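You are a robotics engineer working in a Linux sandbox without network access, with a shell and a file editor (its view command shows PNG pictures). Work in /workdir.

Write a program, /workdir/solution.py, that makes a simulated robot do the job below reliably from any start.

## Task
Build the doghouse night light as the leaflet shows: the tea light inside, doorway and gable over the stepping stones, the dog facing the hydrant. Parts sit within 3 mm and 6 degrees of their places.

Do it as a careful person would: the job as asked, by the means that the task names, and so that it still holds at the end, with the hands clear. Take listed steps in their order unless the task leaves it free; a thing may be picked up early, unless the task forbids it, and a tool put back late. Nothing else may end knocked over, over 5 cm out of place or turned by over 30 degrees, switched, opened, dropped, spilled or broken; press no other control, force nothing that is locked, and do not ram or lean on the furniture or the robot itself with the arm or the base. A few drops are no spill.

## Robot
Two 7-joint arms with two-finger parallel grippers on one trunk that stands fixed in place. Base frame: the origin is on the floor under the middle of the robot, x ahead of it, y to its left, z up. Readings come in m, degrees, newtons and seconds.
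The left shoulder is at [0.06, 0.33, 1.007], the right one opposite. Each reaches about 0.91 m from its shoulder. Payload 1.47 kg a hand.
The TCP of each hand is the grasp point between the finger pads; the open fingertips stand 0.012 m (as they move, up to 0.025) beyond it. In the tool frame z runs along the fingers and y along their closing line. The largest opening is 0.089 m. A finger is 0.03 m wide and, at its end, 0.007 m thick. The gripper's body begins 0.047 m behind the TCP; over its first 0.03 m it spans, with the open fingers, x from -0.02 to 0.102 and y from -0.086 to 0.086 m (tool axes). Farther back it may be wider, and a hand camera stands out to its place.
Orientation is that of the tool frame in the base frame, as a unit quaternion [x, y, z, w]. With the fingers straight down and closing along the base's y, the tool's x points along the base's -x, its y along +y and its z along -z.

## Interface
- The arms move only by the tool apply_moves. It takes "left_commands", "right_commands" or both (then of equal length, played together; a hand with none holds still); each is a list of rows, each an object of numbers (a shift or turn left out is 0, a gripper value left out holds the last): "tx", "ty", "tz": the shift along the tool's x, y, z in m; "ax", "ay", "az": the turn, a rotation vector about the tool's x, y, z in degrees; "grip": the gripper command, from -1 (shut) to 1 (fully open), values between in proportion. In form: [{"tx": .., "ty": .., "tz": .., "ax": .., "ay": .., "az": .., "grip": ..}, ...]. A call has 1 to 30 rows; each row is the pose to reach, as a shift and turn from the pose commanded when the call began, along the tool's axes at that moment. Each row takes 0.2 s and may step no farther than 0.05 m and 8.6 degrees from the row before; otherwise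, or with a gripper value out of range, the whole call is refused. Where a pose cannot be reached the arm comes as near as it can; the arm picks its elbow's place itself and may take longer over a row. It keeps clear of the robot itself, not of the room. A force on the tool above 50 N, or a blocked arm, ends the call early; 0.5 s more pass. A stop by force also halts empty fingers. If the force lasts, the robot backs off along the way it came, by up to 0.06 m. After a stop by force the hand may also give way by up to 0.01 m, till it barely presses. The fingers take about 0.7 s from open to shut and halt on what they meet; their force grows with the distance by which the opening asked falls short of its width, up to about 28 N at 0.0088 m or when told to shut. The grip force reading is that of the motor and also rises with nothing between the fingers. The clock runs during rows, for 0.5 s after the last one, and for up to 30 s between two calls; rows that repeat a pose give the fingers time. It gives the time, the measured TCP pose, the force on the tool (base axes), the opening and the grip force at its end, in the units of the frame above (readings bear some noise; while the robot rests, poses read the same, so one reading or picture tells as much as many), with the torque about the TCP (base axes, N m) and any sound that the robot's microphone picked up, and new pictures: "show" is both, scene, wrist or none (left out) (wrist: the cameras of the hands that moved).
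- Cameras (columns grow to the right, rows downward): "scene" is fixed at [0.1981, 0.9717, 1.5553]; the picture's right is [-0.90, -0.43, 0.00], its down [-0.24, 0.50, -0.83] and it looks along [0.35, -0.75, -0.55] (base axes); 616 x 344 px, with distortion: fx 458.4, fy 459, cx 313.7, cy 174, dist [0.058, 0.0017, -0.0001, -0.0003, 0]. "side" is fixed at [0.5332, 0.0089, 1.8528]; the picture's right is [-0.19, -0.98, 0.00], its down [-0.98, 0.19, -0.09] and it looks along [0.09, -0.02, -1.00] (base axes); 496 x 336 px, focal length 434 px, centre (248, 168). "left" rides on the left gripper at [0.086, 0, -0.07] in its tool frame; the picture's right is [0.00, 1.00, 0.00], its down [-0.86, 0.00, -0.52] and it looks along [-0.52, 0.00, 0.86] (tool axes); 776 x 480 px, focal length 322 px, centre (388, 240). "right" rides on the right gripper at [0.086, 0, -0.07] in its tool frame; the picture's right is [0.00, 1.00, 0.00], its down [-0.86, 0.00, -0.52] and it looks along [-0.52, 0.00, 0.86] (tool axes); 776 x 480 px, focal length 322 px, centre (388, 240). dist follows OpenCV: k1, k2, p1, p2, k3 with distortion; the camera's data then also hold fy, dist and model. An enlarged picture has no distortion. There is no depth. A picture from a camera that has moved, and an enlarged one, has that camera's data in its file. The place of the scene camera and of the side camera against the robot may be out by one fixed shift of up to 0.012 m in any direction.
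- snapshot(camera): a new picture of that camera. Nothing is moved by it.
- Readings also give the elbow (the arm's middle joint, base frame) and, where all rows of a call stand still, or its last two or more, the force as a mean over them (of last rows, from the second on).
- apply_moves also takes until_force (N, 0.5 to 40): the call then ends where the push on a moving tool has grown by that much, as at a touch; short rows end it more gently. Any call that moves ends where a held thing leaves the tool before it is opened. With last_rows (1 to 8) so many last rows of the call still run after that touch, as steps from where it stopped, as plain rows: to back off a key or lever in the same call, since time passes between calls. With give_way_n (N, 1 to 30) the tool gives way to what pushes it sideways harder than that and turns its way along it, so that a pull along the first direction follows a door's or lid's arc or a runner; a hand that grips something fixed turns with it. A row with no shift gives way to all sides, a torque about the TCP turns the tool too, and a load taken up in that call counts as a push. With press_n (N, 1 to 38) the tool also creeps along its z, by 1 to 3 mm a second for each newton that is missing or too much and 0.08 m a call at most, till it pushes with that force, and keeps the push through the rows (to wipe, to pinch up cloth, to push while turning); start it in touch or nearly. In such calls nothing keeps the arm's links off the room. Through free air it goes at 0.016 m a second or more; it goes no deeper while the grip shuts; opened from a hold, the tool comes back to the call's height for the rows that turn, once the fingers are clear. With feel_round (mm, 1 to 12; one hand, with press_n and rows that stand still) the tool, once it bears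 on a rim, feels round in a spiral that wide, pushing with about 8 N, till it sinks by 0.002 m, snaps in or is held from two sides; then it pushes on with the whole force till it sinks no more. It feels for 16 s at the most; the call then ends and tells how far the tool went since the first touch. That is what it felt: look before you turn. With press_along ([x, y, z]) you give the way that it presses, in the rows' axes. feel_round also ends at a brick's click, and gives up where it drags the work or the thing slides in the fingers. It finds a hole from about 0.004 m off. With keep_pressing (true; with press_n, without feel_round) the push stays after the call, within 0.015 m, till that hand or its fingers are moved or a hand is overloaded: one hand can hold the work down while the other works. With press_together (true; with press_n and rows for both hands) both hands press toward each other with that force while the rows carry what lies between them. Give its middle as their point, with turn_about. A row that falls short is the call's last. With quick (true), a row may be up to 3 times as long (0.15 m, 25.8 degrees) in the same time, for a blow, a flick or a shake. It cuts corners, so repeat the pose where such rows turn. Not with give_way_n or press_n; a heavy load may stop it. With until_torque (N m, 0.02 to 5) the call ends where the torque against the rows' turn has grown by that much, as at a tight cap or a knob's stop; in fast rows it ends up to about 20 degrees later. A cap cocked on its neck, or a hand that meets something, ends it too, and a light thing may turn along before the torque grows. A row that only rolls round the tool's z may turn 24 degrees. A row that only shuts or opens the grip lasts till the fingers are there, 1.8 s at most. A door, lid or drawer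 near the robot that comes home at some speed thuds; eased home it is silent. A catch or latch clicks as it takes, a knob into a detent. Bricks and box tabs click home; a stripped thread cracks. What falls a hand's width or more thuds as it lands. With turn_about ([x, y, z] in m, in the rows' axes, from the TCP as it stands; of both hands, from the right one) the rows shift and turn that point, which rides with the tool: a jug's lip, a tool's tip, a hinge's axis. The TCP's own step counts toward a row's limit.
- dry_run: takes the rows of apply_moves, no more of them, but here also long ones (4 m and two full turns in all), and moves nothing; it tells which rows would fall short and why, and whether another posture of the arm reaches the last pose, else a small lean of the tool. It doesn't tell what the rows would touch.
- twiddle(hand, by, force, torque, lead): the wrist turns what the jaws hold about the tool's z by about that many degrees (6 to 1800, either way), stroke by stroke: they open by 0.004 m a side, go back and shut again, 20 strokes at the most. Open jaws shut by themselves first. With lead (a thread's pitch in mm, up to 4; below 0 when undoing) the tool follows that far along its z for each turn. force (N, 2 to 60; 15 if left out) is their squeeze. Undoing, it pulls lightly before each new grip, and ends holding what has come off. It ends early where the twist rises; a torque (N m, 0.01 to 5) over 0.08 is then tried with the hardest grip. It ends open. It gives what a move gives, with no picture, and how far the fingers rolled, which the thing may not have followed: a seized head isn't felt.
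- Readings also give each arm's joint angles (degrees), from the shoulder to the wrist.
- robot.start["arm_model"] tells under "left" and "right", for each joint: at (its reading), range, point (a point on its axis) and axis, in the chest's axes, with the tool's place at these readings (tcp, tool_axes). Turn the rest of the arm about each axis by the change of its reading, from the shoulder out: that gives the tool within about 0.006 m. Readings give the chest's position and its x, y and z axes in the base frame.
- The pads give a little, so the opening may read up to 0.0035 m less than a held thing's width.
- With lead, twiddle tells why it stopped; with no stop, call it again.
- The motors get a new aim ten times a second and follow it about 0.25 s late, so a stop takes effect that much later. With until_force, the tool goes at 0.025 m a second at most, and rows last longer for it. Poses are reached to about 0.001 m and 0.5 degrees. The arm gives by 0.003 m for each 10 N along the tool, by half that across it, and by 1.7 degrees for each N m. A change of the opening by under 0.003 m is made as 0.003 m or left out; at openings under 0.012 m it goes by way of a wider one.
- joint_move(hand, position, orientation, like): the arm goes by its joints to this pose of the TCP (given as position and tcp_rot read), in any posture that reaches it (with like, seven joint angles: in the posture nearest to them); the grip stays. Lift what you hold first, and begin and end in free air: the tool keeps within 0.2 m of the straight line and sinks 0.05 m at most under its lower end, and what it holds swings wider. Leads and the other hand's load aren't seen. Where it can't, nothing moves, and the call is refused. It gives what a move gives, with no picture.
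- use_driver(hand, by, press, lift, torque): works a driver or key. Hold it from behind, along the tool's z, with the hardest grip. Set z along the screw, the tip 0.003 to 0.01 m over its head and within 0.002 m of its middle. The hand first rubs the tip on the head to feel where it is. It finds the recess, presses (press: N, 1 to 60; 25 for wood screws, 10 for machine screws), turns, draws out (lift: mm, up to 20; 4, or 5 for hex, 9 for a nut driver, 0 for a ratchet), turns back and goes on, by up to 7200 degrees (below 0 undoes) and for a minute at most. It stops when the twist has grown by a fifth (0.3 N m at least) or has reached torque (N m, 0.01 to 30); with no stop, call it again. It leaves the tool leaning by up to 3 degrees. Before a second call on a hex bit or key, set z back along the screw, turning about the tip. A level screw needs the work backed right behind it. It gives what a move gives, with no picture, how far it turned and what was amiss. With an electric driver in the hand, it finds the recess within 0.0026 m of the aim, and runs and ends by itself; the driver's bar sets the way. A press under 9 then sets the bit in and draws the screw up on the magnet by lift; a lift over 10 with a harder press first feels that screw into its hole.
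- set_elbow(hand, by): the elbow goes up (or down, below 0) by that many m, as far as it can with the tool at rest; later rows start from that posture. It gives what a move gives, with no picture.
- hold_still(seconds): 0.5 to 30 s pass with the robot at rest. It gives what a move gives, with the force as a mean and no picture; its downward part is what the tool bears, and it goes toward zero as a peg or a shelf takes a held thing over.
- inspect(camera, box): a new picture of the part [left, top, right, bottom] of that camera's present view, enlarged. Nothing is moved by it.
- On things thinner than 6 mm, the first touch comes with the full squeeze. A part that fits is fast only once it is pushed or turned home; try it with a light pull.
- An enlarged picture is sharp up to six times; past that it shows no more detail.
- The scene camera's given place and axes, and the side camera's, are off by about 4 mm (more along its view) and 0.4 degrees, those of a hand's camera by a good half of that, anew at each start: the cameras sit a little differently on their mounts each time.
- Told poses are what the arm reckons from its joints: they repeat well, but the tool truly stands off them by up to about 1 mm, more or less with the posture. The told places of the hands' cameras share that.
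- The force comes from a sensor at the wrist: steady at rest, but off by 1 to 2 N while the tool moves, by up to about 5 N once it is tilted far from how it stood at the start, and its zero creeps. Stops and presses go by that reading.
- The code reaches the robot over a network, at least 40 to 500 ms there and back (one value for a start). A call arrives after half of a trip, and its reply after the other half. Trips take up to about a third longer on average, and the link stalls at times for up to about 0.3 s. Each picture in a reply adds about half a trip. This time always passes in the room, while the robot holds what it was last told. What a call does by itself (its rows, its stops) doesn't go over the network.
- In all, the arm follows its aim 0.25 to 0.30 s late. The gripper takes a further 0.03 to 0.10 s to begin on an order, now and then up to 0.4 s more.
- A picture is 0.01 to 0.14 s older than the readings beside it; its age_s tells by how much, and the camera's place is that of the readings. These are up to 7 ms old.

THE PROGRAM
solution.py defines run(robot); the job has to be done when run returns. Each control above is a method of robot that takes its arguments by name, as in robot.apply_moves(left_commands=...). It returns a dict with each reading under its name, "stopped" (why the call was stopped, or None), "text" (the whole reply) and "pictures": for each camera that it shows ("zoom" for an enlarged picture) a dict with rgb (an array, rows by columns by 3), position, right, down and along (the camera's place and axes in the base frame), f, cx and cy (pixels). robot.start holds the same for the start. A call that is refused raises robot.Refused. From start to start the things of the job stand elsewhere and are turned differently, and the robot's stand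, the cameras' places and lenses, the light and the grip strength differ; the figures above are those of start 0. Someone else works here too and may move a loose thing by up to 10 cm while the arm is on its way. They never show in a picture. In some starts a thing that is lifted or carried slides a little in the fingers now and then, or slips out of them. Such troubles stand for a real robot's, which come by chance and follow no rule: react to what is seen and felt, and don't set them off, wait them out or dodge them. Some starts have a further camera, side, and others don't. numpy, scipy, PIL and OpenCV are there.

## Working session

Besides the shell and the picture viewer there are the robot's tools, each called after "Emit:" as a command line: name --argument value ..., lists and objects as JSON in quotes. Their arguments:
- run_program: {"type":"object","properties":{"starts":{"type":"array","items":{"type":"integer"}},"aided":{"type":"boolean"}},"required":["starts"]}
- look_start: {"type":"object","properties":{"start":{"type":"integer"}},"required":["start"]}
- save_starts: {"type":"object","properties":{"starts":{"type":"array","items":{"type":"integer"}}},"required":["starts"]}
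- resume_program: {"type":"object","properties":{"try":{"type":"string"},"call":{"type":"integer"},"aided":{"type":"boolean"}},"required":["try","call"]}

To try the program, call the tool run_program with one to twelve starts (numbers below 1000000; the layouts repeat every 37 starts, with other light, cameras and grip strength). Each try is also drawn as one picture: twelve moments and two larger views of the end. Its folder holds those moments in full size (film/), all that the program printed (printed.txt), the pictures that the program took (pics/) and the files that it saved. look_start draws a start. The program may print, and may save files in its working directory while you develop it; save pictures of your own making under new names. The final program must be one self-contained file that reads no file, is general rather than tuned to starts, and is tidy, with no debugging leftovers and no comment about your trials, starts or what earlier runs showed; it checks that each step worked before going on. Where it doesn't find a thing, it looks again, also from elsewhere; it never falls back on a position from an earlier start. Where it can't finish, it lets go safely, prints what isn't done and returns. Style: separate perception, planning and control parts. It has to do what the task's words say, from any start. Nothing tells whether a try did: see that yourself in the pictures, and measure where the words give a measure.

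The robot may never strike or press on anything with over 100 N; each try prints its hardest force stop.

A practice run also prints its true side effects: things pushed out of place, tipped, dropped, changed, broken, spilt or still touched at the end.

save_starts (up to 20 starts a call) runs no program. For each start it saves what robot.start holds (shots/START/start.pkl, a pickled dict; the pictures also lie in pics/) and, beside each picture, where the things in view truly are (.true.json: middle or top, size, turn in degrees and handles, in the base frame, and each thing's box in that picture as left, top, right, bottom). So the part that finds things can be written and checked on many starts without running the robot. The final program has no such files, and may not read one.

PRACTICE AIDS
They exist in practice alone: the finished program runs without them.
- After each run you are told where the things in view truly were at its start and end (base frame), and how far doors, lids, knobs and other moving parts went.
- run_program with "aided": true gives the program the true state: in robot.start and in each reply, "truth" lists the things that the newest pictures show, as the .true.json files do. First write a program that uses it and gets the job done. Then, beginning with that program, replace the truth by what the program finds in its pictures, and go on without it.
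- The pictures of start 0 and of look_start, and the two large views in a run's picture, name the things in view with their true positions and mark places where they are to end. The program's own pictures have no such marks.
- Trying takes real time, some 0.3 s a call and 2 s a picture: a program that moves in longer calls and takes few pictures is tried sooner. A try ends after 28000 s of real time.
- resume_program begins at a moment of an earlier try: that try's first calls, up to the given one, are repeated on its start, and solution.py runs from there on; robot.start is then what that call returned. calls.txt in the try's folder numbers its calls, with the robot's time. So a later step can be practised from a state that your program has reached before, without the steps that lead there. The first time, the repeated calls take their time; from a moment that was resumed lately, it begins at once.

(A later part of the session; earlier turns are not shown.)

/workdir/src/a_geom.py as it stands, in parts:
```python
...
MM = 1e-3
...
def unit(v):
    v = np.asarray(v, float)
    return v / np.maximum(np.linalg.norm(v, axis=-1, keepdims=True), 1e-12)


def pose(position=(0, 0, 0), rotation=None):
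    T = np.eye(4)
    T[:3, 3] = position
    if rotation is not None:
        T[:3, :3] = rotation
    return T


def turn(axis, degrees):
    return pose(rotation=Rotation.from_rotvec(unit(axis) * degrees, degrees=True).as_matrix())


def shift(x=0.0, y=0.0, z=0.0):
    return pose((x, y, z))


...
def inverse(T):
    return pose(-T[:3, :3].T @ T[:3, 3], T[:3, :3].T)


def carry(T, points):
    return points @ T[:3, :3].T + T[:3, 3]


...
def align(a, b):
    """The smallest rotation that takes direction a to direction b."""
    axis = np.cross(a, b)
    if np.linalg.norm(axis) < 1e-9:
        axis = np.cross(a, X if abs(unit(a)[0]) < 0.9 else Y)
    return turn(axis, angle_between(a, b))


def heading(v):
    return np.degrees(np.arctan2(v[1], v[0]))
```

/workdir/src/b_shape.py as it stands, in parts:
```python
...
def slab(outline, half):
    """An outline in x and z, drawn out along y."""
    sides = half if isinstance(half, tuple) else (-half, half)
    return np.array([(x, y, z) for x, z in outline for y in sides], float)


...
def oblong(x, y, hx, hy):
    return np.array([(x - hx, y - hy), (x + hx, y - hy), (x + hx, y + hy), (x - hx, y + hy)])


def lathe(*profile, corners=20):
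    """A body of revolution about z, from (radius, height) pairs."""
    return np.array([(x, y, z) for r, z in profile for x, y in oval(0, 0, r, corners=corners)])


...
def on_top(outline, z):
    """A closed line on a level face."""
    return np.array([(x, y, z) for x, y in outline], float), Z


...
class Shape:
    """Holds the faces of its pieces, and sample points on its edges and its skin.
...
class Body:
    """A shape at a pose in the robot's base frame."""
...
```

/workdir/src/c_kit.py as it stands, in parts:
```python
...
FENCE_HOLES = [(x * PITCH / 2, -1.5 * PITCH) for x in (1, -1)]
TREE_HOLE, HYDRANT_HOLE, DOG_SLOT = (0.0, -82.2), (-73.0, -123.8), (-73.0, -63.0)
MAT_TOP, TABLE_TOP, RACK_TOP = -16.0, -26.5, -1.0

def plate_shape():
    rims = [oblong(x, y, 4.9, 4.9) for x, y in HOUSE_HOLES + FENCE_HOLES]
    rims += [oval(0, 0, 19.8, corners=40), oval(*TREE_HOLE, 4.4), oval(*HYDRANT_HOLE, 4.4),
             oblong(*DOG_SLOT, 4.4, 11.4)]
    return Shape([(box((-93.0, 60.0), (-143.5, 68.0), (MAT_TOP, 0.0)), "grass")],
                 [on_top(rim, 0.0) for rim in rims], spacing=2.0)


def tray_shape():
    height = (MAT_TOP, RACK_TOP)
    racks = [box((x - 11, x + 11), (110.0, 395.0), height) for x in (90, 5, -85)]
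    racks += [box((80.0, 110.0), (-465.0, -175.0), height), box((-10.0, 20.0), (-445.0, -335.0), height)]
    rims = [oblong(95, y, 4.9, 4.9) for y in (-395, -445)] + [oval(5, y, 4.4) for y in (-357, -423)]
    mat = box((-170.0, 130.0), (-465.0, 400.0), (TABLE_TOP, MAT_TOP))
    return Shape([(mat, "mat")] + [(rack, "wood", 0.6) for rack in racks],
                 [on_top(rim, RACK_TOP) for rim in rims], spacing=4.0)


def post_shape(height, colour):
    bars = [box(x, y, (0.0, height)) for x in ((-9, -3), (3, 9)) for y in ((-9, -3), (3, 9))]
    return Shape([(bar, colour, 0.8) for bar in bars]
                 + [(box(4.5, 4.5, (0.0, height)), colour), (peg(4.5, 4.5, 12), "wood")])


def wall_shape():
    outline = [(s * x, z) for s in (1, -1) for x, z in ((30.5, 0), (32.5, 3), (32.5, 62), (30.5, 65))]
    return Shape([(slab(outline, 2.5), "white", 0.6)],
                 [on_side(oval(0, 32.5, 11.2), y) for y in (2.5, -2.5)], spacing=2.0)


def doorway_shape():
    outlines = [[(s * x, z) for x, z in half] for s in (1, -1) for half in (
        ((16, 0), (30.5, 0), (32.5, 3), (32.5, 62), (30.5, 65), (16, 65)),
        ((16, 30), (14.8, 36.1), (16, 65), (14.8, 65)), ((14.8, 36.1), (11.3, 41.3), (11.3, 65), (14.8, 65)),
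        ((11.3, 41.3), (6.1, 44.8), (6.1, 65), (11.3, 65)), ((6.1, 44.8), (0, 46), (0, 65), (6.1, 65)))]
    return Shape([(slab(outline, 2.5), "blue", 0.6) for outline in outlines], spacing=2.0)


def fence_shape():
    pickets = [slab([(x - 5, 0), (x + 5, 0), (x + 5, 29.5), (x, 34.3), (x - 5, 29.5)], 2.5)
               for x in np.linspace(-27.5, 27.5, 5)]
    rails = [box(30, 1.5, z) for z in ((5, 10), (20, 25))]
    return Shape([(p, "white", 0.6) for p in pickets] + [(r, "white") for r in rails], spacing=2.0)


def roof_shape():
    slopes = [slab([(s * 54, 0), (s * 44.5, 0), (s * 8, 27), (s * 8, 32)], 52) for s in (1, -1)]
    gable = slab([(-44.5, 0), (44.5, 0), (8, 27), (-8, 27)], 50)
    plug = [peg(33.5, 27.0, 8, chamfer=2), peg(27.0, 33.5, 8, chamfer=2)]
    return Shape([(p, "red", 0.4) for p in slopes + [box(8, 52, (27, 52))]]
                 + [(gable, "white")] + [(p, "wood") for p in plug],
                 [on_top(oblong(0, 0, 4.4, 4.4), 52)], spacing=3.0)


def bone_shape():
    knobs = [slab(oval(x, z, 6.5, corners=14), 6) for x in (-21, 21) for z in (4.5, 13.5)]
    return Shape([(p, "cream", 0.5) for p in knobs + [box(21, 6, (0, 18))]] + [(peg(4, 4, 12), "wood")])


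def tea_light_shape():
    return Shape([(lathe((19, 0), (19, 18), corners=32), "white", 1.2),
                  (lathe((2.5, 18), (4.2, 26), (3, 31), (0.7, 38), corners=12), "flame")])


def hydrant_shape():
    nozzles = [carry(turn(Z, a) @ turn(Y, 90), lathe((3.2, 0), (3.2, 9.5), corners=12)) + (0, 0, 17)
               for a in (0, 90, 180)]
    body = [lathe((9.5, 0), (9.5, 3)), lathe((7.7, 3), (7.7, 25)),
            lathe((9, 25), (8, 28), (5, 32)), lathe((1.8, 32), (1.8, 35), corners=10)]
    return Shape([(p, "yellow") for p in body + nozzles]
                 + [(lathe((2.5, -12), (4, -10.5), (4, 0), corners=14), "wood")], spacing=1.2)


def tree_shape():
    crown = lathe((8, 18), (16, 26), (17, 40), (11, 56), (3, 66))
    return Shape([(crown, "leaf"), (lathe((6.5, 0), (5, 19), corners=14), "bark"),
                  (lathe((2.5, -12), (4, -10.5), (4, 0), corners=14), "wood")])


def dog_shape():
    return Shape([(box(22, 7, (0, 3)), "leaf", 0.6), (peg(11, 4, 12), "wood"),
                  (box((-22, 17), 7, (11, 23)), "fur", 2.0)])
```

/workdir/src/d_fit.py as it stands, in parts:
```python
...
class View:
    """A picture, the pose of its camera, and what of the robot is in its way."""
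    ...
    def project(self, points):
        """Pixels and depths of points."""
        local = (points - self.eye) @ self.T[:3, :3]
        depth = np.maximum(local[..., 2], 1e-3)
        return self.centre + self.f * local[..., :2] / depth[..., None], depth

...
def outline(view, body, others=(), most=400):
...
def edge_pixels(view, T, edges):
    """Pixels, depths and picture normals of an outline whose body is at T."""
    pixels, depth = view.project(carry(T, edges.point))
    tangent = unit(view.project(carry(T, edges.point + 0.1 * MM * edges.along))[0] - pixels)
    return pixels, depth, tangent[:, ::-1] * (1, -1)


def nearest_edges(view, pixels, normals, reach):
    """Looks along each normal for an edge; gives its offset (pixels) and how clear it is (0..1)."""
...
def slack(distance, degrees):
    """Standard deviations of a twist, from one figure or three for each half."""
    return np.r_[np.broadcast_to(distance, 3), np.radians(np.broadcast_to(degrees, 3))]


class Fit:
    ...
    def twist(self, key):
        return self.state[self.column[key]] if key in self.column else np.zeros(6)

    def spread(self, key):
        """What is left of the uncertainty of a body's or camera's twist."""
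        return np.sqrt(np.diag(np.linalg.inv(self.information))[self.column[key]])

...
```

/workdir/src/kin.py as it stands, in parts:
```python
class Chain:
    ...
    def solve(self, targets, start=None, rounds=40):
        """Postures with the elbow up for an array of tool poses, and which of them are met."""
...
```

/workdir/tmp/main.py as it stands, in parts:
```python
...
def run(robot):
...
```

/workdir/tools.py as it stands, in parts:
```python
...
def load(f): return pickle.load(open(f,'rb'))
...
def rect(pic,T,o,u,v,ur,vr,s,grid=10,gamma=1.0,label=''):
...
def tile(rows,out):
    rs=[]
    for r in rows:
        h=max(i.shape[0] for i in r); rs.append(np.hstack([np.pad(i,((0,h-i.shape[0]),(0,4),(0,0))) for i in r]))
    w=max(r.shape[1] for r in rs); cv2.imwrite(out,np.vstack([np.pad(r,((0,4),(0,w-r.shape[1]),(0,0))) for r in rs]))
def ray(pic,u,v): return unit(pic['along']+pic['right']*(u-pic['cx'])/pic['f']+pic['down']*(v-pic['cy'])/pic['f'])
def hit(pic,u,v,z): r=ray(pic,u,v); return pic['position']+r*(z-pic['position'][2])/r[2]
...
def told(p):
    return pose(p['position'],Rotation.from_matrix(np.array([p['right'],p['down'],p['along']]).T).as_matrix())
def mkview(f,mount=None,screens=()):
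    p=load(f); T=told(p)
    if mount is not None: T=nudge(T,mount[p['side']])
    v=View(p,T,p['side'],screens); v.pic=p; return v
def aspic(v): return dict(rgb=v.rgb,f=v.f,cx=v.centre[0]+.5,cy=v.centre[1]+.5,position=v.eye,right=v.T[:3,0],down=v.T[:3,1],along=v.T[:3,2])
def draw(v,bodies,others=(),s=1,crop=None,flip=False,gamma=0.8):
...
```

View /workdir/tmp/m1.png

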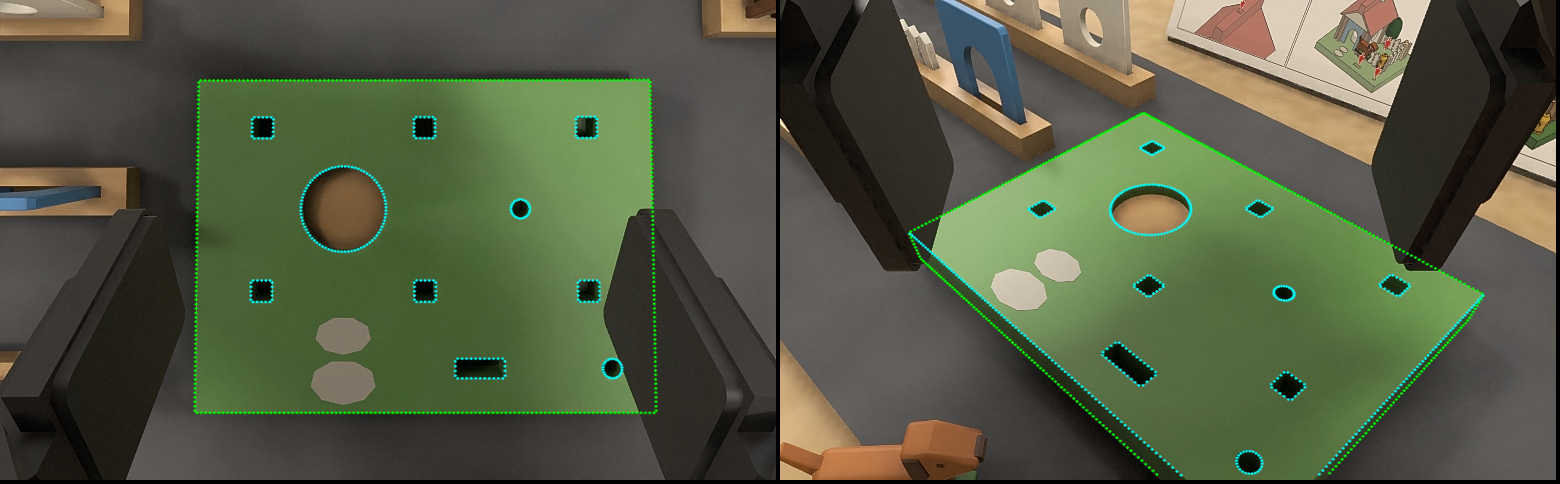

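```bash
cd /workdir && cat >> tools.py <<'EOF'
def face_offsets(vs,body,others=(),reach=2.0,show=0.6):
    s=body.shape; n=len(s.planes); d=np.zeros(n)
    def pid(P,N): return np.argmin(np.abs(P@s.planes[:,:3].T+s.planes[:,3])*1000+5*(1-N@s.planes[:,:3].T),1)
    rows=[]
    for v in vs:
        e=outline(v,body,others,most=3000)
        if len(e.point)<5: continue
        k=np.argmin(np.linalg.norm(e.point[:,None]-s.edge_point[None],axis=2)+(1-np.abs(e.along@s.edge_along.T)),1)
        px,dep,nr=edge_pixels(v,body.T,e); pm=v.f/np.median(dep); off,cl=nearest_edges(v,px,nr,max(1.5,reach*MM*pm))
        i1,i2=pid(s.edge_point[k],s.edge_n1[k]),pid(s.edge_point[k],s.edge_n2[k])
        for j in range(len(k)):
            if s.edge_is_mark[k[j]] or cl[j]<.3: continue
            A=np.linalg.pinv(np.array([s.edge_n1[k[j]],s.edge_n2[k[j]]])); r=np.zeros(n)
            for c,i in((0,i1[j]),(1,i2[j])): r[i]+=(v.project(carry(body.T,e.point[j]+A[:,c]*MM))[0]-px[j])@nr[j]
            rows.append(np.r_[r,off[j],cl[j]*e.weight[j]*1000]/np.r_[np.full(n+1,pm*MM),1])
    R=np.array(rows); J,y,w=R[:,:n],R[:,n],R[:,n+1]
    for sc in(2,1.5,1,.6,.4,.3,.3,.3):
        ww=w/(1+((y-J@d)/sc)**2)**2; H=(J.T*ww)@J+np.eye(n)*0.3; d=np.linalg.solve(H,(J.T*ww)@y)
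    sd=np.sqrt(np.diag(np.linalg.inv(H))); own=np.searchsorted(s.first_plane,np.arange(n),'right')-1
    for p in range(len(s.first_plane)):
        print(' piece',p,'; '.join(f"{np.round(s.planes[i,:3],2).tolist()} {-s.planes[i,3]*1000:.1f}->{-s.planes[i,3]*1000+d[i]:.2f}" for i in np.flatnonzero((own==p)&(sd<show))).replace('0.0,','0,').replace('1.0','1').replace('0.0]','0]'))
EOF
sed -i 's/^MAT_TOP, TABLE_TOP, RACK_TOP = .*/MAT_TOP, TABLE_TOP, RACK_TOP = -18.0, -28.5, -2.5/; s/(-73.0, -123.8)/(-73.0, -123.5)/; s/oval(0, 0, 19.8, corners=40)/oval(0, 0, 19.9, corners=40)/' src/c_kit.py
cat > tmp/t.py <<'EOF'
exec(open('tools.py').read())
d='runs/009_start5/'; M=load('tmp/mount5.pkl')
names=[f'bR{i}' for i in range(6)]+['rack_180','rack_60','tree_50','hyd_100']+[f'bL{i}' for i in range(4)]+['rackL_180','rackL_-50','leaf_0','leaf_-50']
vs=[mkview(d+n+'.pkl',M) for n in names]
K=shift(0.5975,-0.042,0.7685)
plate=Body(plate_shape(),K); tray=Body(tray_shape(),shift(.6,-.045,.7685))
hp=post_shape(68,'bark'); W=wall_shape(); D=doorway_shape(); Fe=fence_shape(); Bo=bone_shape()
parts=[Body(hp,shift(.695,y,.766)) for y in(-.24,-.29,-.34,-.39)]+[Body(W,shift(.69,y,.7527)@turn(Z,90)) for y in(.105,.2,.295)]+[Body(D,shift(.605,.105,.7527)@turn(Z,90))]+[Body(Fe,shift(x,y,.7527)@turn(Z,90)) for x,y in((.605,.2),(.605,.295),(.515,.105))]+[Body(Bo,shift(.515,.295,.768)@turn(Z,90))]
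free={plate:slack((.005,.005,.002),(.01,.01,1))}; free.update({p:slack((.3*MM,.3*MM,.5*MM),.3) for p in parts})
F=Fit(vs,free,others=[tray],view_slack=slack(0.8*MM,0.1),mount_slack=slack(2*MM,0.3)).run((3,2,1.2,.7,.5,.5))
print(plate.T[:3,3]); print(np.array([p.T[:3,3] for p in parts]).T*1000)
for h in('left','right'): print(h,F.twist(h)*1000,F.spread(h)*1000)
print(np.array([F.twist(v)[:3]@v.T[:3,:3].T*1000 for v in vs]).T.round(1))
print('plate'); face_offsets(vs,plate,parts+[tray])
print('tray'); face_offsets(vs,tray,parts+[plate],reach=4)
tile([[draw(vs[i],[tray]+parts,[plate],flip=f) for i,f in r] for r in(((6,0),(7,1)),((14,0),(15,1)),((16,1),(17,1)))],'tmp/m1.png')
pickle.dump({n:v.T for n,v in zip(names,vs)},open('tmp/cams5.pkl','wb')); pickle.dump({h:M[h]+F.twist(h) for h in M},open('tmp/mount5b.pkl','wb'))
EOF
python3 tmp/t.py
```

```text
[ 0.5972 -0.043   0.7697]
[[ 694.9905  694.9175  695.0531  695.0806  690.3387  690.1028  689.9289  604.9255  604.89    604.8488  514.7863  514.8058]
 [-240.3833 -290.2578 -340.2901 -390.3184  105.1811  200.3606  295.4506  105.4477  200.3309  295.3812  105.2287  295.4079]
 [ 767.24    767.3199  765.5737  765.5369  752.2104  752.466   752.7576  752.4456  752.2842  752.5208  752.4071  767.8373]]
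left [-0.095   0.5848  0.0505 -0.4595  0.5565 -0.0423] [0.3197 0.3202 0.3251 0.7463 0.7487 0.7171]
right [ 0.139  -0.0134 -0.4067 -0.029  -0.5791 -0.0828] [0.3116 0.3022 0.3312 0.7435 0.7883 0.7499]
[[-0.3  0.3  0.2 -0.1  0.  -0.3  0.1  0.1  0.7  0.   0.7 -0.  -1.  -0.9  0.8  1.3  0.2  0.6]
 [-0.4 -0.3 -0.6 -0.4 -0.7 -0.8 -0.4 -0.   0.6  0.  -1.9 -0.7 -1.7 -1.1 -1.1 -0.9 -1.2  0.8]
 [-0.1  0.1  0.   0.1  0.  -0.4  0.3  0.1 -0.4  0.   0.6  0.1  0.1  0.2 -0.2 -0.3 -0.1  0.5]]
plate
 piece 0 [-1, 0, 0] 93.0->93.02; [0, -1, 0] 143.5->143.48; [0, 0, -1] 18.0->17.85; [0, 0, 1] -0.0->-0.01; [0, 1, 0] 68.0->67.97; [1, 0, 0] 60.0->59.97
tray
 piece 0 [-1, 0, 0] 170.0->166.44; [0, -1, 0] 465.0->466.12; [0, 0, -1] 28.5->24.99; [0, 0, 1] -18.0->-18.49; [0, 1, 0] 400.0->400.65; [1, 0, 0] 130.0->135.39
 piece 1 [-1, 0, 0] -79.0->-78.73; [0, -1, 0] -110.0->-105.60; [0, 0, 1] -2.5->-2.73; [0, 1, 0] 395.0->3917; [1, 0, 0] 101->101.15
 piece 2 [-1, 0, 0] 6.0->6.27; [1, 0, 0] 16.0->16.18
 piece 3 [-1, 0, 0] 96.0->96.36; [1, 0, 0] -74.0->-74.09
 piece 4 [-1, 0, 0] -80.0->-80.71; [0, 1, 0] -175.0->-175.71; [1, 0, 0] 110.0->110.18
 piece 5 [-1, 0, 0] 10.0->10.90; [0, -1, 0] 445.0->446.11; [0, 1, 0] -335.0->-335.59; [1, 0, 0] 20.0->19.26
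```

View /workdir/tmp/m1.png

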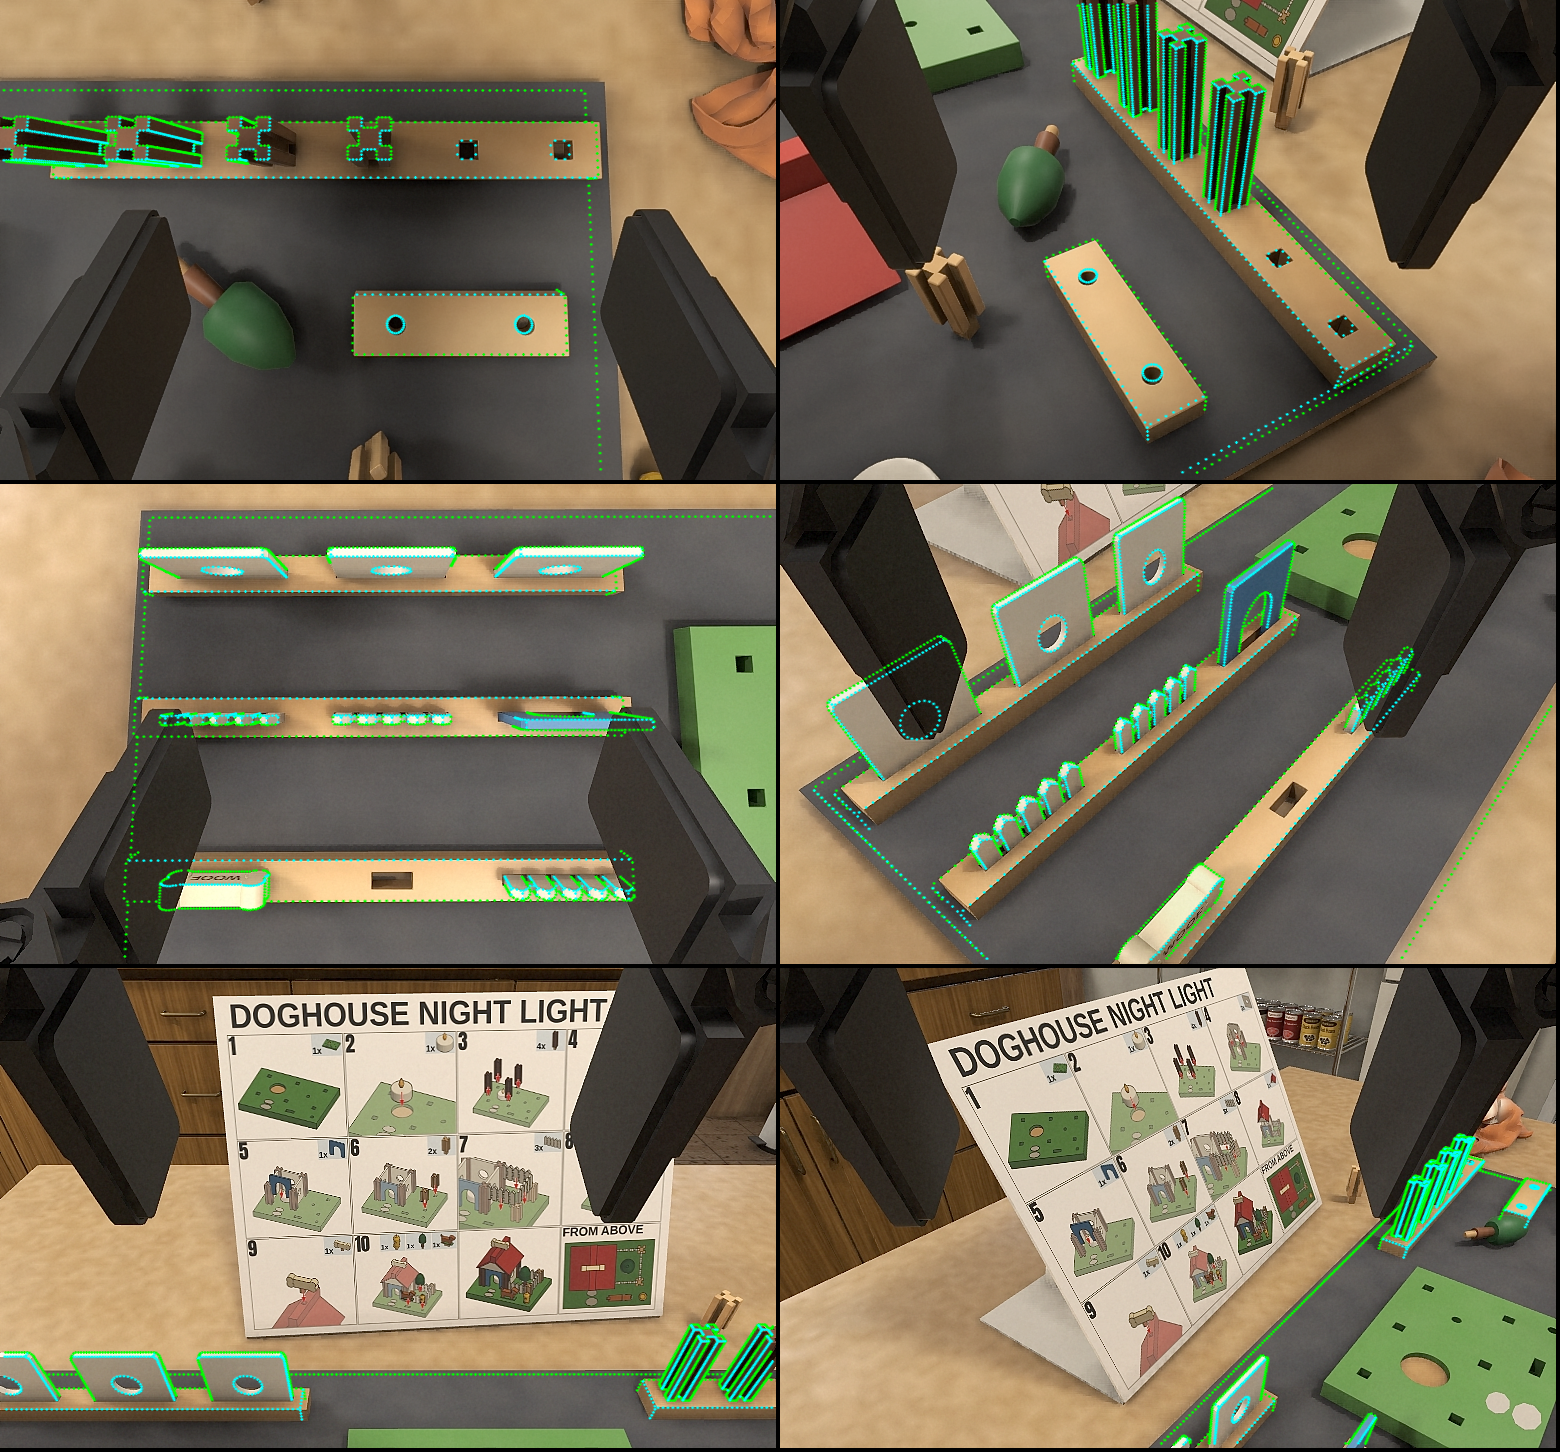

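```bash
cd /workdir && cat > tmp/t.py <<'EOF'
exec(open('tools.py').read())
d='runs/009_start5/'; M=load('tmp/mount5b.pkl'); C=load('tmp/cams5.pkl')
def cv(n):
    v=mkview(d+n+'.pkl',M); v.T=v.told=C.get(n,v.T); return v
def tri(obs):
    A=np.zeros((3,3)); b=np.zeros(3)
    for v,u,w in obs:
        r=ray(aspic(v),u,w); Pm=np.eye(3)-np.outer(r,r); A+=Pm; b+=Pm@v.eye
    return np.linalg.solve(A,b)
a,b=cv('leaf_0'),cv('leaf_-50')
fl=lambda v,u,w,ox:(v,776-(u-ox),480-(w-968))
print('TL',tri([fl(a,213,996,0),fl(b,929,1044,780)]),'BL',tri([fl(a,246,1337,0),fl(b,1126,1401,780)]),'BR',tri([fl(a,662,1315,0),fl(b,1322,1200,780)]), 'foot',hit(aspic(b),*fl(b,978,1320,780)[1:],.742))
r=cv('rack_180'); print('mat',hit(aspic(r),604,82,.7505)-[.6,-.045,0]); r=cv('rackL_180'); print(hit(aspic(r),141,511-484,.7505)-[.6,-.045,0]); r=cv('rackL_-50'); print(hit(aspic(r),776-(1415-780),480-(960-484),.7505)-[.6,-.045,0])
# loose round parts
tea=Body(tea_light_shape(),shift(.4865,-.469,.7505)); vs=[cv('tea_20'),cv('tea_200')]
Fit(vs,{tea:slack((.005,.005,.0002),.1)}).run(); print(tea.T[:3,3])
row1=[rect(aspic(vs[0]),tea.T@turn(Z,20),(0,0,0),-Y,Z,(-22,22),(-5,42),8,grid=5)]
hv=[cv('hyd_20'),cv('hyd_180'),cv('hyd_100')]
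hyd=Body(hydrant_shape(),shift(.517,-.533,.752))
row1+=[draw(v,[hyd],crop=110,flip=True) for v in hv]
tv=[cv('tree_180'),cv('tree_50')]
row2=[v.rgb[:,:,::-1] for v in tv]
d0='runs/007_start0/'
def v0(n):
    p=load(d0+n+'.pkl'); return View(p,told(p),'left')
dv=[v0('dog0'),v0('dog1')]
W=wall_shape(); Fe=fence_shape()
an=[Body(W,shift(.74,y,.7525)@turn(Z,90)) for y in(.155,.25,.345)]+[Body(Fe,shift(.655,y,.7525)@turn(Z,90)) for y in(.25,.345)]
tray=Body(tray_shape(),shift(.65,.005,.7685))
Fit(dv,{},an,[tray],view_slack=slack(.5*MM,.1),mount_slack=slack(2*MM,.3)).run((3,2,1,1,.5))
pickle.dump([v.T for v in dv],open('tmp/dogcams.pkl','wb'))
Td=shift(.698,.264,.7625)@turn(Z,110)
row3=[rect(aspic(dv[0]),Td,(0,y,0),X,Z,(-35,35),(-15,42),11,grid=5,label=str(y)) for y in (7,0)]
tile([row1,row2,row3],'tmp/m1.png')
EOF
python3 tmp/t.py
```

```text
TL [0.9318 0.1437 1.0061] BL [0.784  0.133  0.7452] BR [ 0.8161 -0.2857  0.7477] foot [0.9766 0.1513 0.742 ]
mat [ 0.1349 -0.4762  0.7505]
[0.1344 0.406  0.7505]
[-0.175   0.2751  0.7505]
[ 0.4887 -0.4701  0.7506]
```

View /workdir/tmp/m1.png

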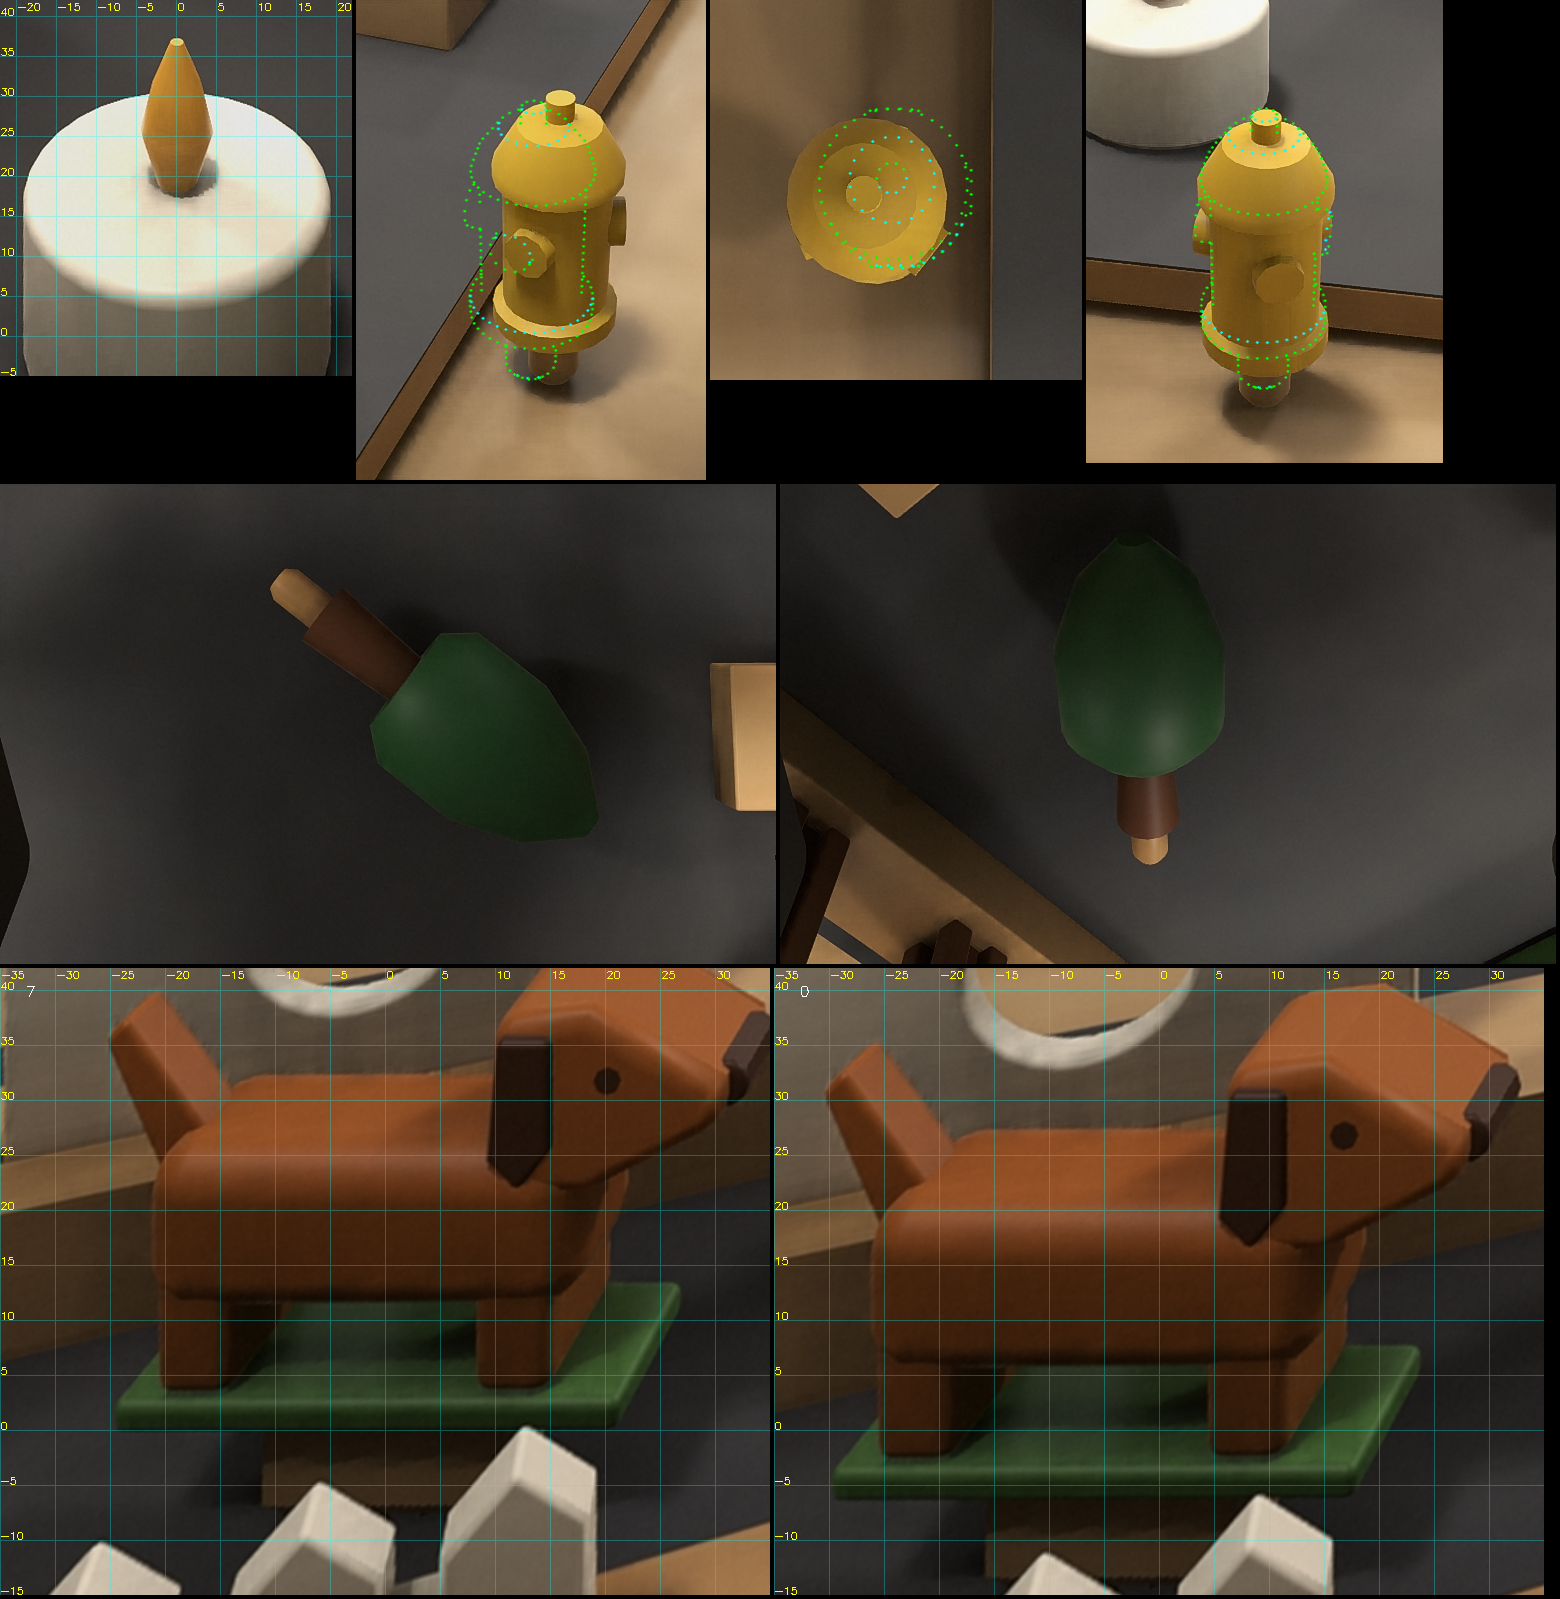

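```bash
cd /workdir && python3 - <<'EOF'
import re
s=open('src/c_kit.py').read()
s=s[:s.index('def dog_shape')]+'''def dog_shape():
    trunk = [(-19.5, 13), (-17.5, 11), (16, 11), (18.5, 14), (18.5, 22), (16, 25), (-16.5, 25), (-19.5, 22)]
    head = [(11.5, 23), (18, 21), (32, 26.5), (32, 30), (20, 37), (14, 36.5), (11.5, 34)]
    tail = [(-20, 21), (-16, 23.5), (-23.5, 33), (-26.3, 31.5)]
    ear = [(11.2, 24.5), (13.8, 22), (17, 25), (17, 35), (12, 35)]
    fur = [slab(head, 6), slab(tail, 2.2), box((-19, -13), 6, (3, 12)), box((10, 16), 6, (3, 12))]
    return Shape([(slab(trunk, 7), "fur", 1.8)] + [(p, "fur", 0.8) for p in fur]
                 + [(slab(ear, 7), "bark", 0.4), (box((30.5, 33), 3, (26.5, 30.5)), "bark", 0.5),
                    (box(22.7, 7, (0, 3)), "leaf", 0.6), (peg(11, 4, 12), "wood")])
'''
s=s.replace('''mat = box((-170.0, 130.0), (-465.0, 400.0), (TABLE_TOP, MAT_TOP))''','''mat = box((-175.0, 135.0), (-475.0, 405.0), (TABLE_TOP, MAT_TOP))''')
s=s.replace('(110.0, 395.0)','(105.0, 395.0)')
open('src/c_kit.py','w').write(s)
EOF
cat >> tools.py <<'EOF'
def tri(obs):
    A=np.zeros((3,3)); b=np.zeros(3)
    for v,u,w in obs:
        r=ray(aspic(v),u,w); Pm=np.eye(3)-np.outer(r,r); A+=Pm; b+=Pm@v.eye
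    return np.linalg.solve(A,b)
EOF
cat > tmp/t.py <<'EOF'
exec(open('tools.py').read())
d='runs/009_start5/'; M=load('tmp/mount5b.pkl'); C=load('tmp/cams5.pkl')
def cv(n):
    v=mkview(d+n+'.pkl',M); v.T=v.told=C.get(n,v.T); return v
tv=[cv('tree_180'),cv('tree_50')]
a=tri([(tv[0],279,578-484),(tv[1],1150-780,856-484)]); b=tri([(tv[0],593,827-484),(tv[1],1132-780,540-484)]); print(a,b,np.linalg.norm(a-b))
z=unit(b-a); x=unit(np.cross(z,tv[0].eye-a)); T=pose(a+z*.012,np.array([x,np.cross(z,x),z]).T)
row1=[rect(aspic(tv[0]),T,(0,0,0),X,Z,(-22,22),(-15,72),8,grid=5,gamma=.6)]
hv=[cv('hyd_20'),cv('hyd_180'),cv('hyd_100')]
hyd=Body(hydrant_shape(),shift(.518,-.5365,.752)@turn(Z,170))
Fit(hv,{hyd:slack((.005,.005,.0001),(.1,.1,.1))},view_slack=slack(.3*MM,.03)).run(); print(hyd.T[:3,3])
row1+=[rect(aspic(hv[0]),pose(hyd.T[:3,3])@turn(Z,20),(0,0,0),-Y,Z,(-14,14),(-16,42),12,grid=5),rect(aspic(hv[2]),pose(hyd.T[:3,3])@turn(Z,100),(0,0,0),-Y,Z,(-14,14),(-16,42),12,grid=5),rect(aspic(hv[1]),pose(hyd.T[:3,3]),(0,0,20),-Y,X,(-14,14),(-14,14),12,grid=5)]
# roof, held: fit in the hand frame
rv=[]
for n in('roof0','roof1','roof_u','roof_v','roof_own'):
    v=cv(n); H=v.pic['tools']['right']; v.T=v.told=inverse(H)@v.T; rv.append(v)
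roof=Body(roof_shape(),shift(0,0,.066)@turn(X,180)@turn(Z,90))
Fit(rv,{roof:slack(.005,2)},view_slack=slack(.7*MM,.1)).run((5,4,3,2,1,1,.7)); print(roof.T[:3,3]); face_offsets(rv,roof,reach=2.5,show=.8)
row2=[rect(aspic(rv[1]),roof.T,(0,s*52,0),X,Z,(-58,58),(-12,56),7,grid=5) for s in [np.sign(carry(inverse(roof.T),rv[1].eye)[1])]]+[draw(rv[2],[roof],flip=True)]
tile([row1,row2],'tmp/m1.png')
EOF
python3 tmp/t.py
```

```text
[ 0.6386 -0.2845  0.7667] [ 0.5871 -0.35    0.7681] 0.08328831922134289
[ 0.5186 -0.5367  0.7521]
[-0.001  -0.0028  0.0654]
 piece 0 [-0.59, 0, -0.8] -26.5->-26.59; [0, -1, 0] 52.0->52.02; [0, 0, -1] -0.0->0.11; [0, 1, 0] 52.0->51.82; [0.57, 0, 0.82] 30.8->30.75
 piece 1 [-0.57, 0, 0.82] 30.8->30.79; [0.59, 0, -0.8] -26.5->-26.64
 piece 2 [-1, 0, 0] 8.0->7.90; [0, 0, 1] 52.0->52.12; [1, 0, 0] 8.0->7.81
 piece 3 [-0.59, 0, 0.8] 26.5->27.68; [0, -1, 0] 50.0->49.17; [0, 1, 0] 50.0->46.38; [0.59, 0, 0.8] 26.5->26.60
 piece 4 [-0.71, 0, -0.71] 27.9->28.15; [0, -1, 0] 27.0->27.55; [0, -0.71, -0.71] 23.3->23.75; [0, 0, -1] 8.0->8.10; [0, 0.71, -0.71] 23.3->23.24; [0, 1, 0] 27.0->26.82
 piece 5 [-0.71, 0, -0.71] 23.3->24.22; [0, -1, 0] 33.5->32.96; [0, -0.71, -0.71] 27.9->27.58; [0, 0.71, -0.71] 27.9->28.94; [0, 1, 0] 33.5->33.02
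```

View /workdir/tmp/m1.png

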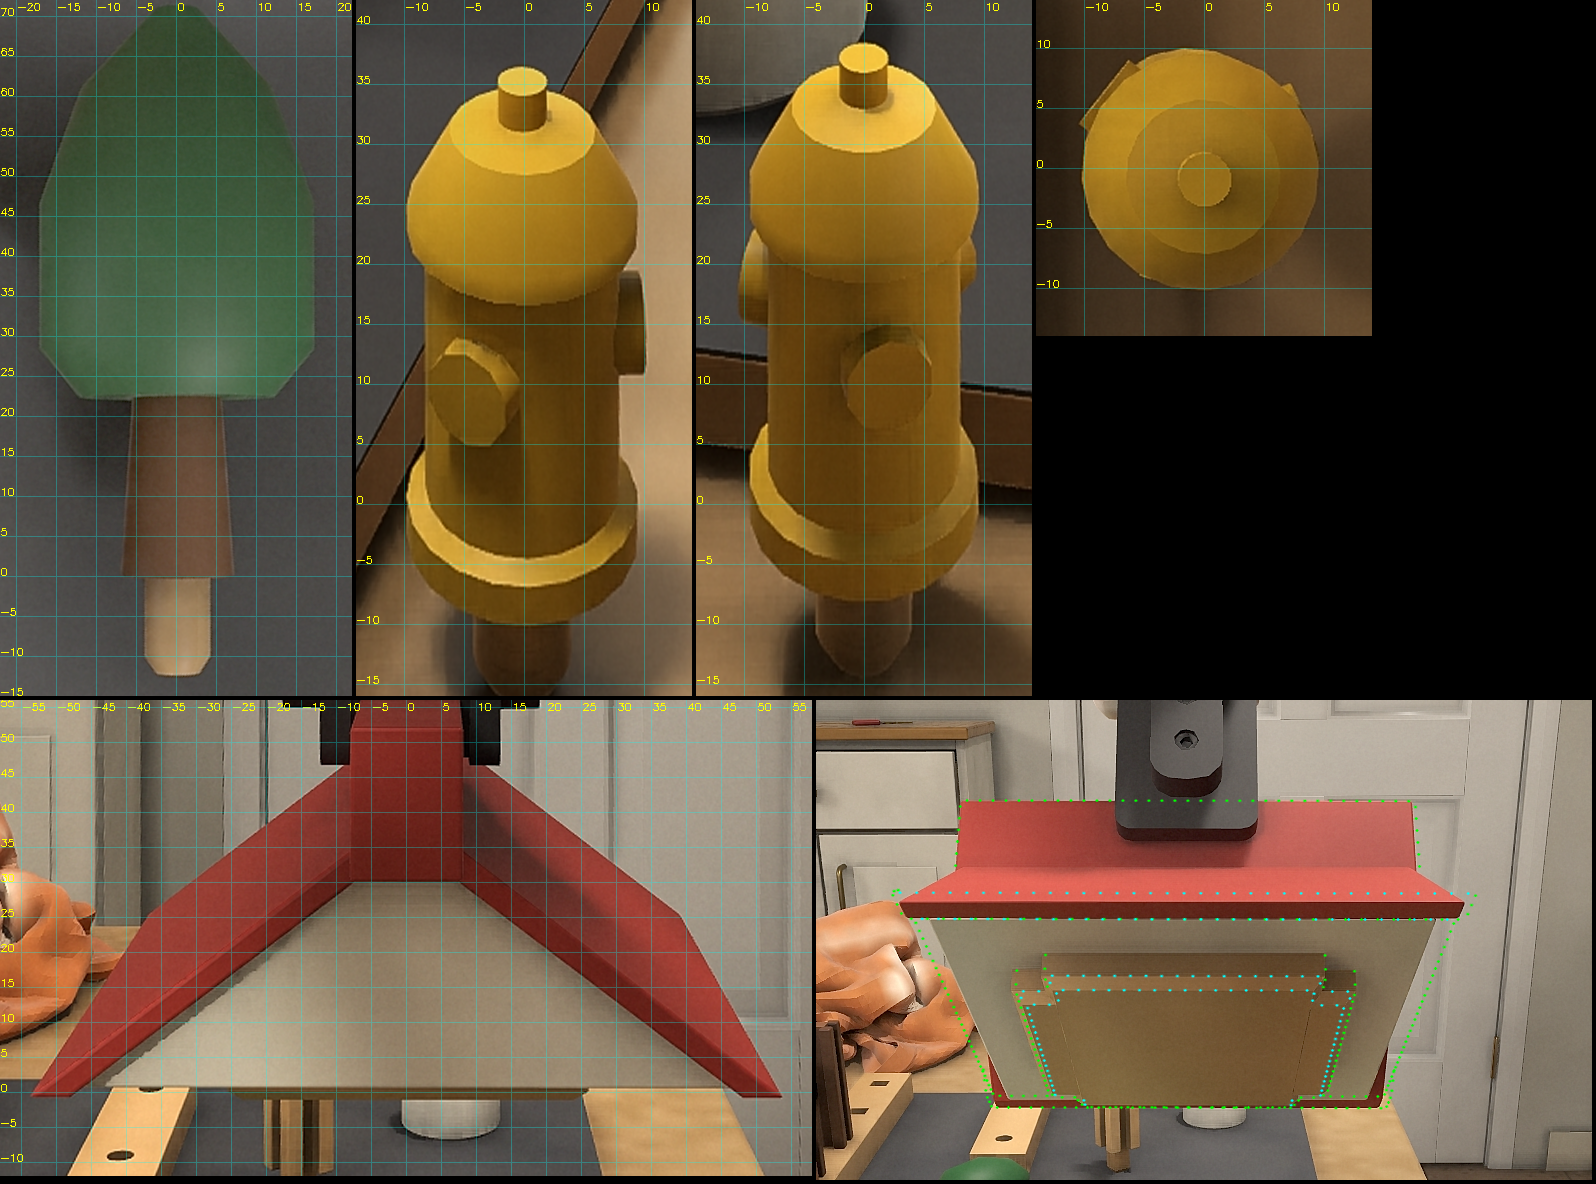

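```bash
cd /workdir && python3 - <<'EOF'
s=open('src/c_kit.py').read()
def rep(name,new):
    global s
    i=s.index('def '+name); j=s.find('\n\n\ndef ',i); s=s[:i]+new.strip()+(s[j:] if j>0 else '\n')
rep('roof_shape','''
def roof_shape():
    slopes = [slab([(s * 54, 0), (s * 48.3, 0), (s * 8, 30), (s * 8, 34.3)], 52) for s in (1, -1)]
    gable = slab([(-46.8, 0), (46.8, 0), (8, 30), (-8, 30)], 46.8)
    plug = [peg(33.5, 27.2, 8), peg(27.2, 33.5, 8)]
    return Shape([(p, "red", 0.3) for p in slopes + [box(8, 52, (30, 52))]]
                 + [(gable, "white")] + [(p, "wood") for p in plug],
                 [on_top(oblong(0, 0, 4.4, 4.4), 52)], spacing=3.0)''')
rep('hydrant_shape','''
def hydrant_shape():
    nozzles = [carry(turn(Z, a) @ turn(Y, 90), lathe((3.5, 0), (3.5, length), corners=10)) + (0, 0, 16)
               for a, length in ((90, 10), (180, 10.5), (270, 10))]
    body = [lathe((9.6, 0), (9.6, 3)), lathe((8, 3), (8, 24)),
            lathe((9.6, 24), (8.8, 27), (6, 32)), lathe((2, 32), (2, 35.5), corners=10)]
    return Shape([(p, "yellow") for p in body + nozzles] + [(ROUND_PEG, "wood")], spacing=1.2)''')
rep('tree_shape','''
def tree_shape():
    crown = lathe((12, 22), (17, 28), (17, 46), (12, 60), (3, 71.5))
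    return Shape([(crown, "leaf"), (lathe((7, 0), (5.5, 22), corners=14), "bark"), (ROUND_PEG, "wood")])''')
s=s.replace('\n\n\ndef plate_shape','\nROUND_PEG = lathe((2.5, -12), (4, -10), (4, 0), corners=14)\n\n\ndef plate_shape')
open('src/c_kit.py','w').write(s)
EOF
cat > tmp/t.py <<'EOF'
exec(open('tools.py').read())
d='runs/009_start5/'; M=load('tmp/mount5b.pkl'); C=load('tmp/cams5.pkl')
def cv(n):
    v=mkview(d+n+'.pkl',M); v.T=v.told=C.get(n,v.T); return v
def inhand(names,h):
    rv=[]
    for n in names:
        v=cv(n); H=v.pic['tools'][h]; v.T=v.told=inverse(H)@v.T; rv.append(v)
    return rv
rv=inhand(('roof0','roof1','roof_u','roof_v','roof_own'),'right')
roof=Body(roof_shape(),shift(0,0,.066)@turn(X,180)@turn(Z,90))
Fit(rv,{roof:slack(.005,2)},view_slack=slack(1.5*MM,.2)).run((5,4,3,2,1,1,.7)); face_offsets(rv,roof,reach=1.5,show=.8)
row1=[draw(rv[i],[roof],flip=True,crop=10) for i in(1,2)]
bv=inhand(('bone0','bone1','bone2'),'left'); bone=Body(bone_shape(),shift(0,0,.037)@turn(X,180))
Fit(bv,{bone:slack(.005,2)},view_slack=slack(1*MM,.1)).run((3,2,1,1,.7)); 
row2=[draw(bv[2],[bone],flip=True,crop=10)]
hv=[cv('hyd_20'),cv('hyd_180'),cv('hyd_100')]
hyd=Body(hydrant_shape(),shift(.5186,-.5367,.752)@turn(Z,-35+180))
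Fit(hv,{hyd:slack(.002,(1,1,20))},view_slack=slack(.5*MM,.03)).run((2,1.5,1,.7,.5)); print(hyd.T[:3,3],heading(hyd.T[:3,0]))
row2+=[draw(v,[hyd],flip=True,crop=10) for v in hv[::2]]
tv=[cv('tree_180'),cv('tree_50')]
tree=Body(tree_shape(),pose([.631,-.294,.7675])@align(Z,np.array([-.0515,-.0655,0]))); Fit(tv,{tree:slack(.005,5)},view_slack=slack(.5*MM,.03)).run()
row2+=[draw(tv[0],[tree],crop=10)]
d0='runs/007_start0/'; dv=[]
for n,T in zip(('dog0','dog1'),load('tmp/dogcams.pkl')): dv.append(View(load(d0+n+'.pkl'),T,'left'))
dog=Body(dog_shape(),shift(.698,.264,.7625)@turn(Z,110)@shift(-.002,0,0)); Fit(dv,{dog:slack(.002,1)},view_slack=slack(.3*MM,.03)).run((1.5,1,1,.5)); print(dog.T[:3,3])
row3=[draw(v,[dog],flip=True,crop=10,s=1.4) for v in dv]
tile([row1,row2,row3],'tmp/m1.png')
EOF
python3 tmp/t.py
```

```text
 piece 0 [-0.6, 0, -0.8] -28.8->-28.75; [0, -1, 0] 52.0->51.91; [0, 0, -1] -0.0->0.07; [0, 1, 0] 52.0->51.92; [0.6, 0, 0.8] 32.3->32.26
 piece 1 [-0.6, 0, 0.8] 32.3->32.23; [0.6, 0, -0.8] -28.8->-28.86
 piece 2 [-1, 0, 0] 8.0->7.96; [0, 0, -1] -30.0->-30.76; [0, 0, 1] 52.0->52.12; [1, 0, 0] 8.0->7.98
 piece 3 [-0.61, 0, 0.79] 28.6->28.87; [0, -1, 0] 46.8->46.78; [0, 1, 0] 46.8->46.62; [0.61, 0, 0.79] 28.6->29.39
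 piece 4 [-0.71, 0, -0.71] 28.3->28.57; [0, -1, 0] 27.2->27.42; [0, -0.71, -0.71] 23.8->23.68; [0, 0, -1] 8.0->7.47; [0, 1, 0] 27.2->27.36; [0.71, 0, -0.71] 28.3->28.94; [1, 0, 0] 33.5->33.45
 piece 5 [-0.71, 0, -0.71] 23.8->24.45; [0, -1, 0] 33.5->32.44; [0, -0.71, -0.71] 28.3->27.52; [0, 0.71, -0.71] 28.3->28.93; [0, 1, 0] 33.5->33.50; [0.71, 0, -0.71] 23.8->23.06; [1, 0, 0] 27.2->27.67
[ 0.5183 -0.5365  0.7529] 142.63577644280682
[0.6986 0.262  0.7628]
```

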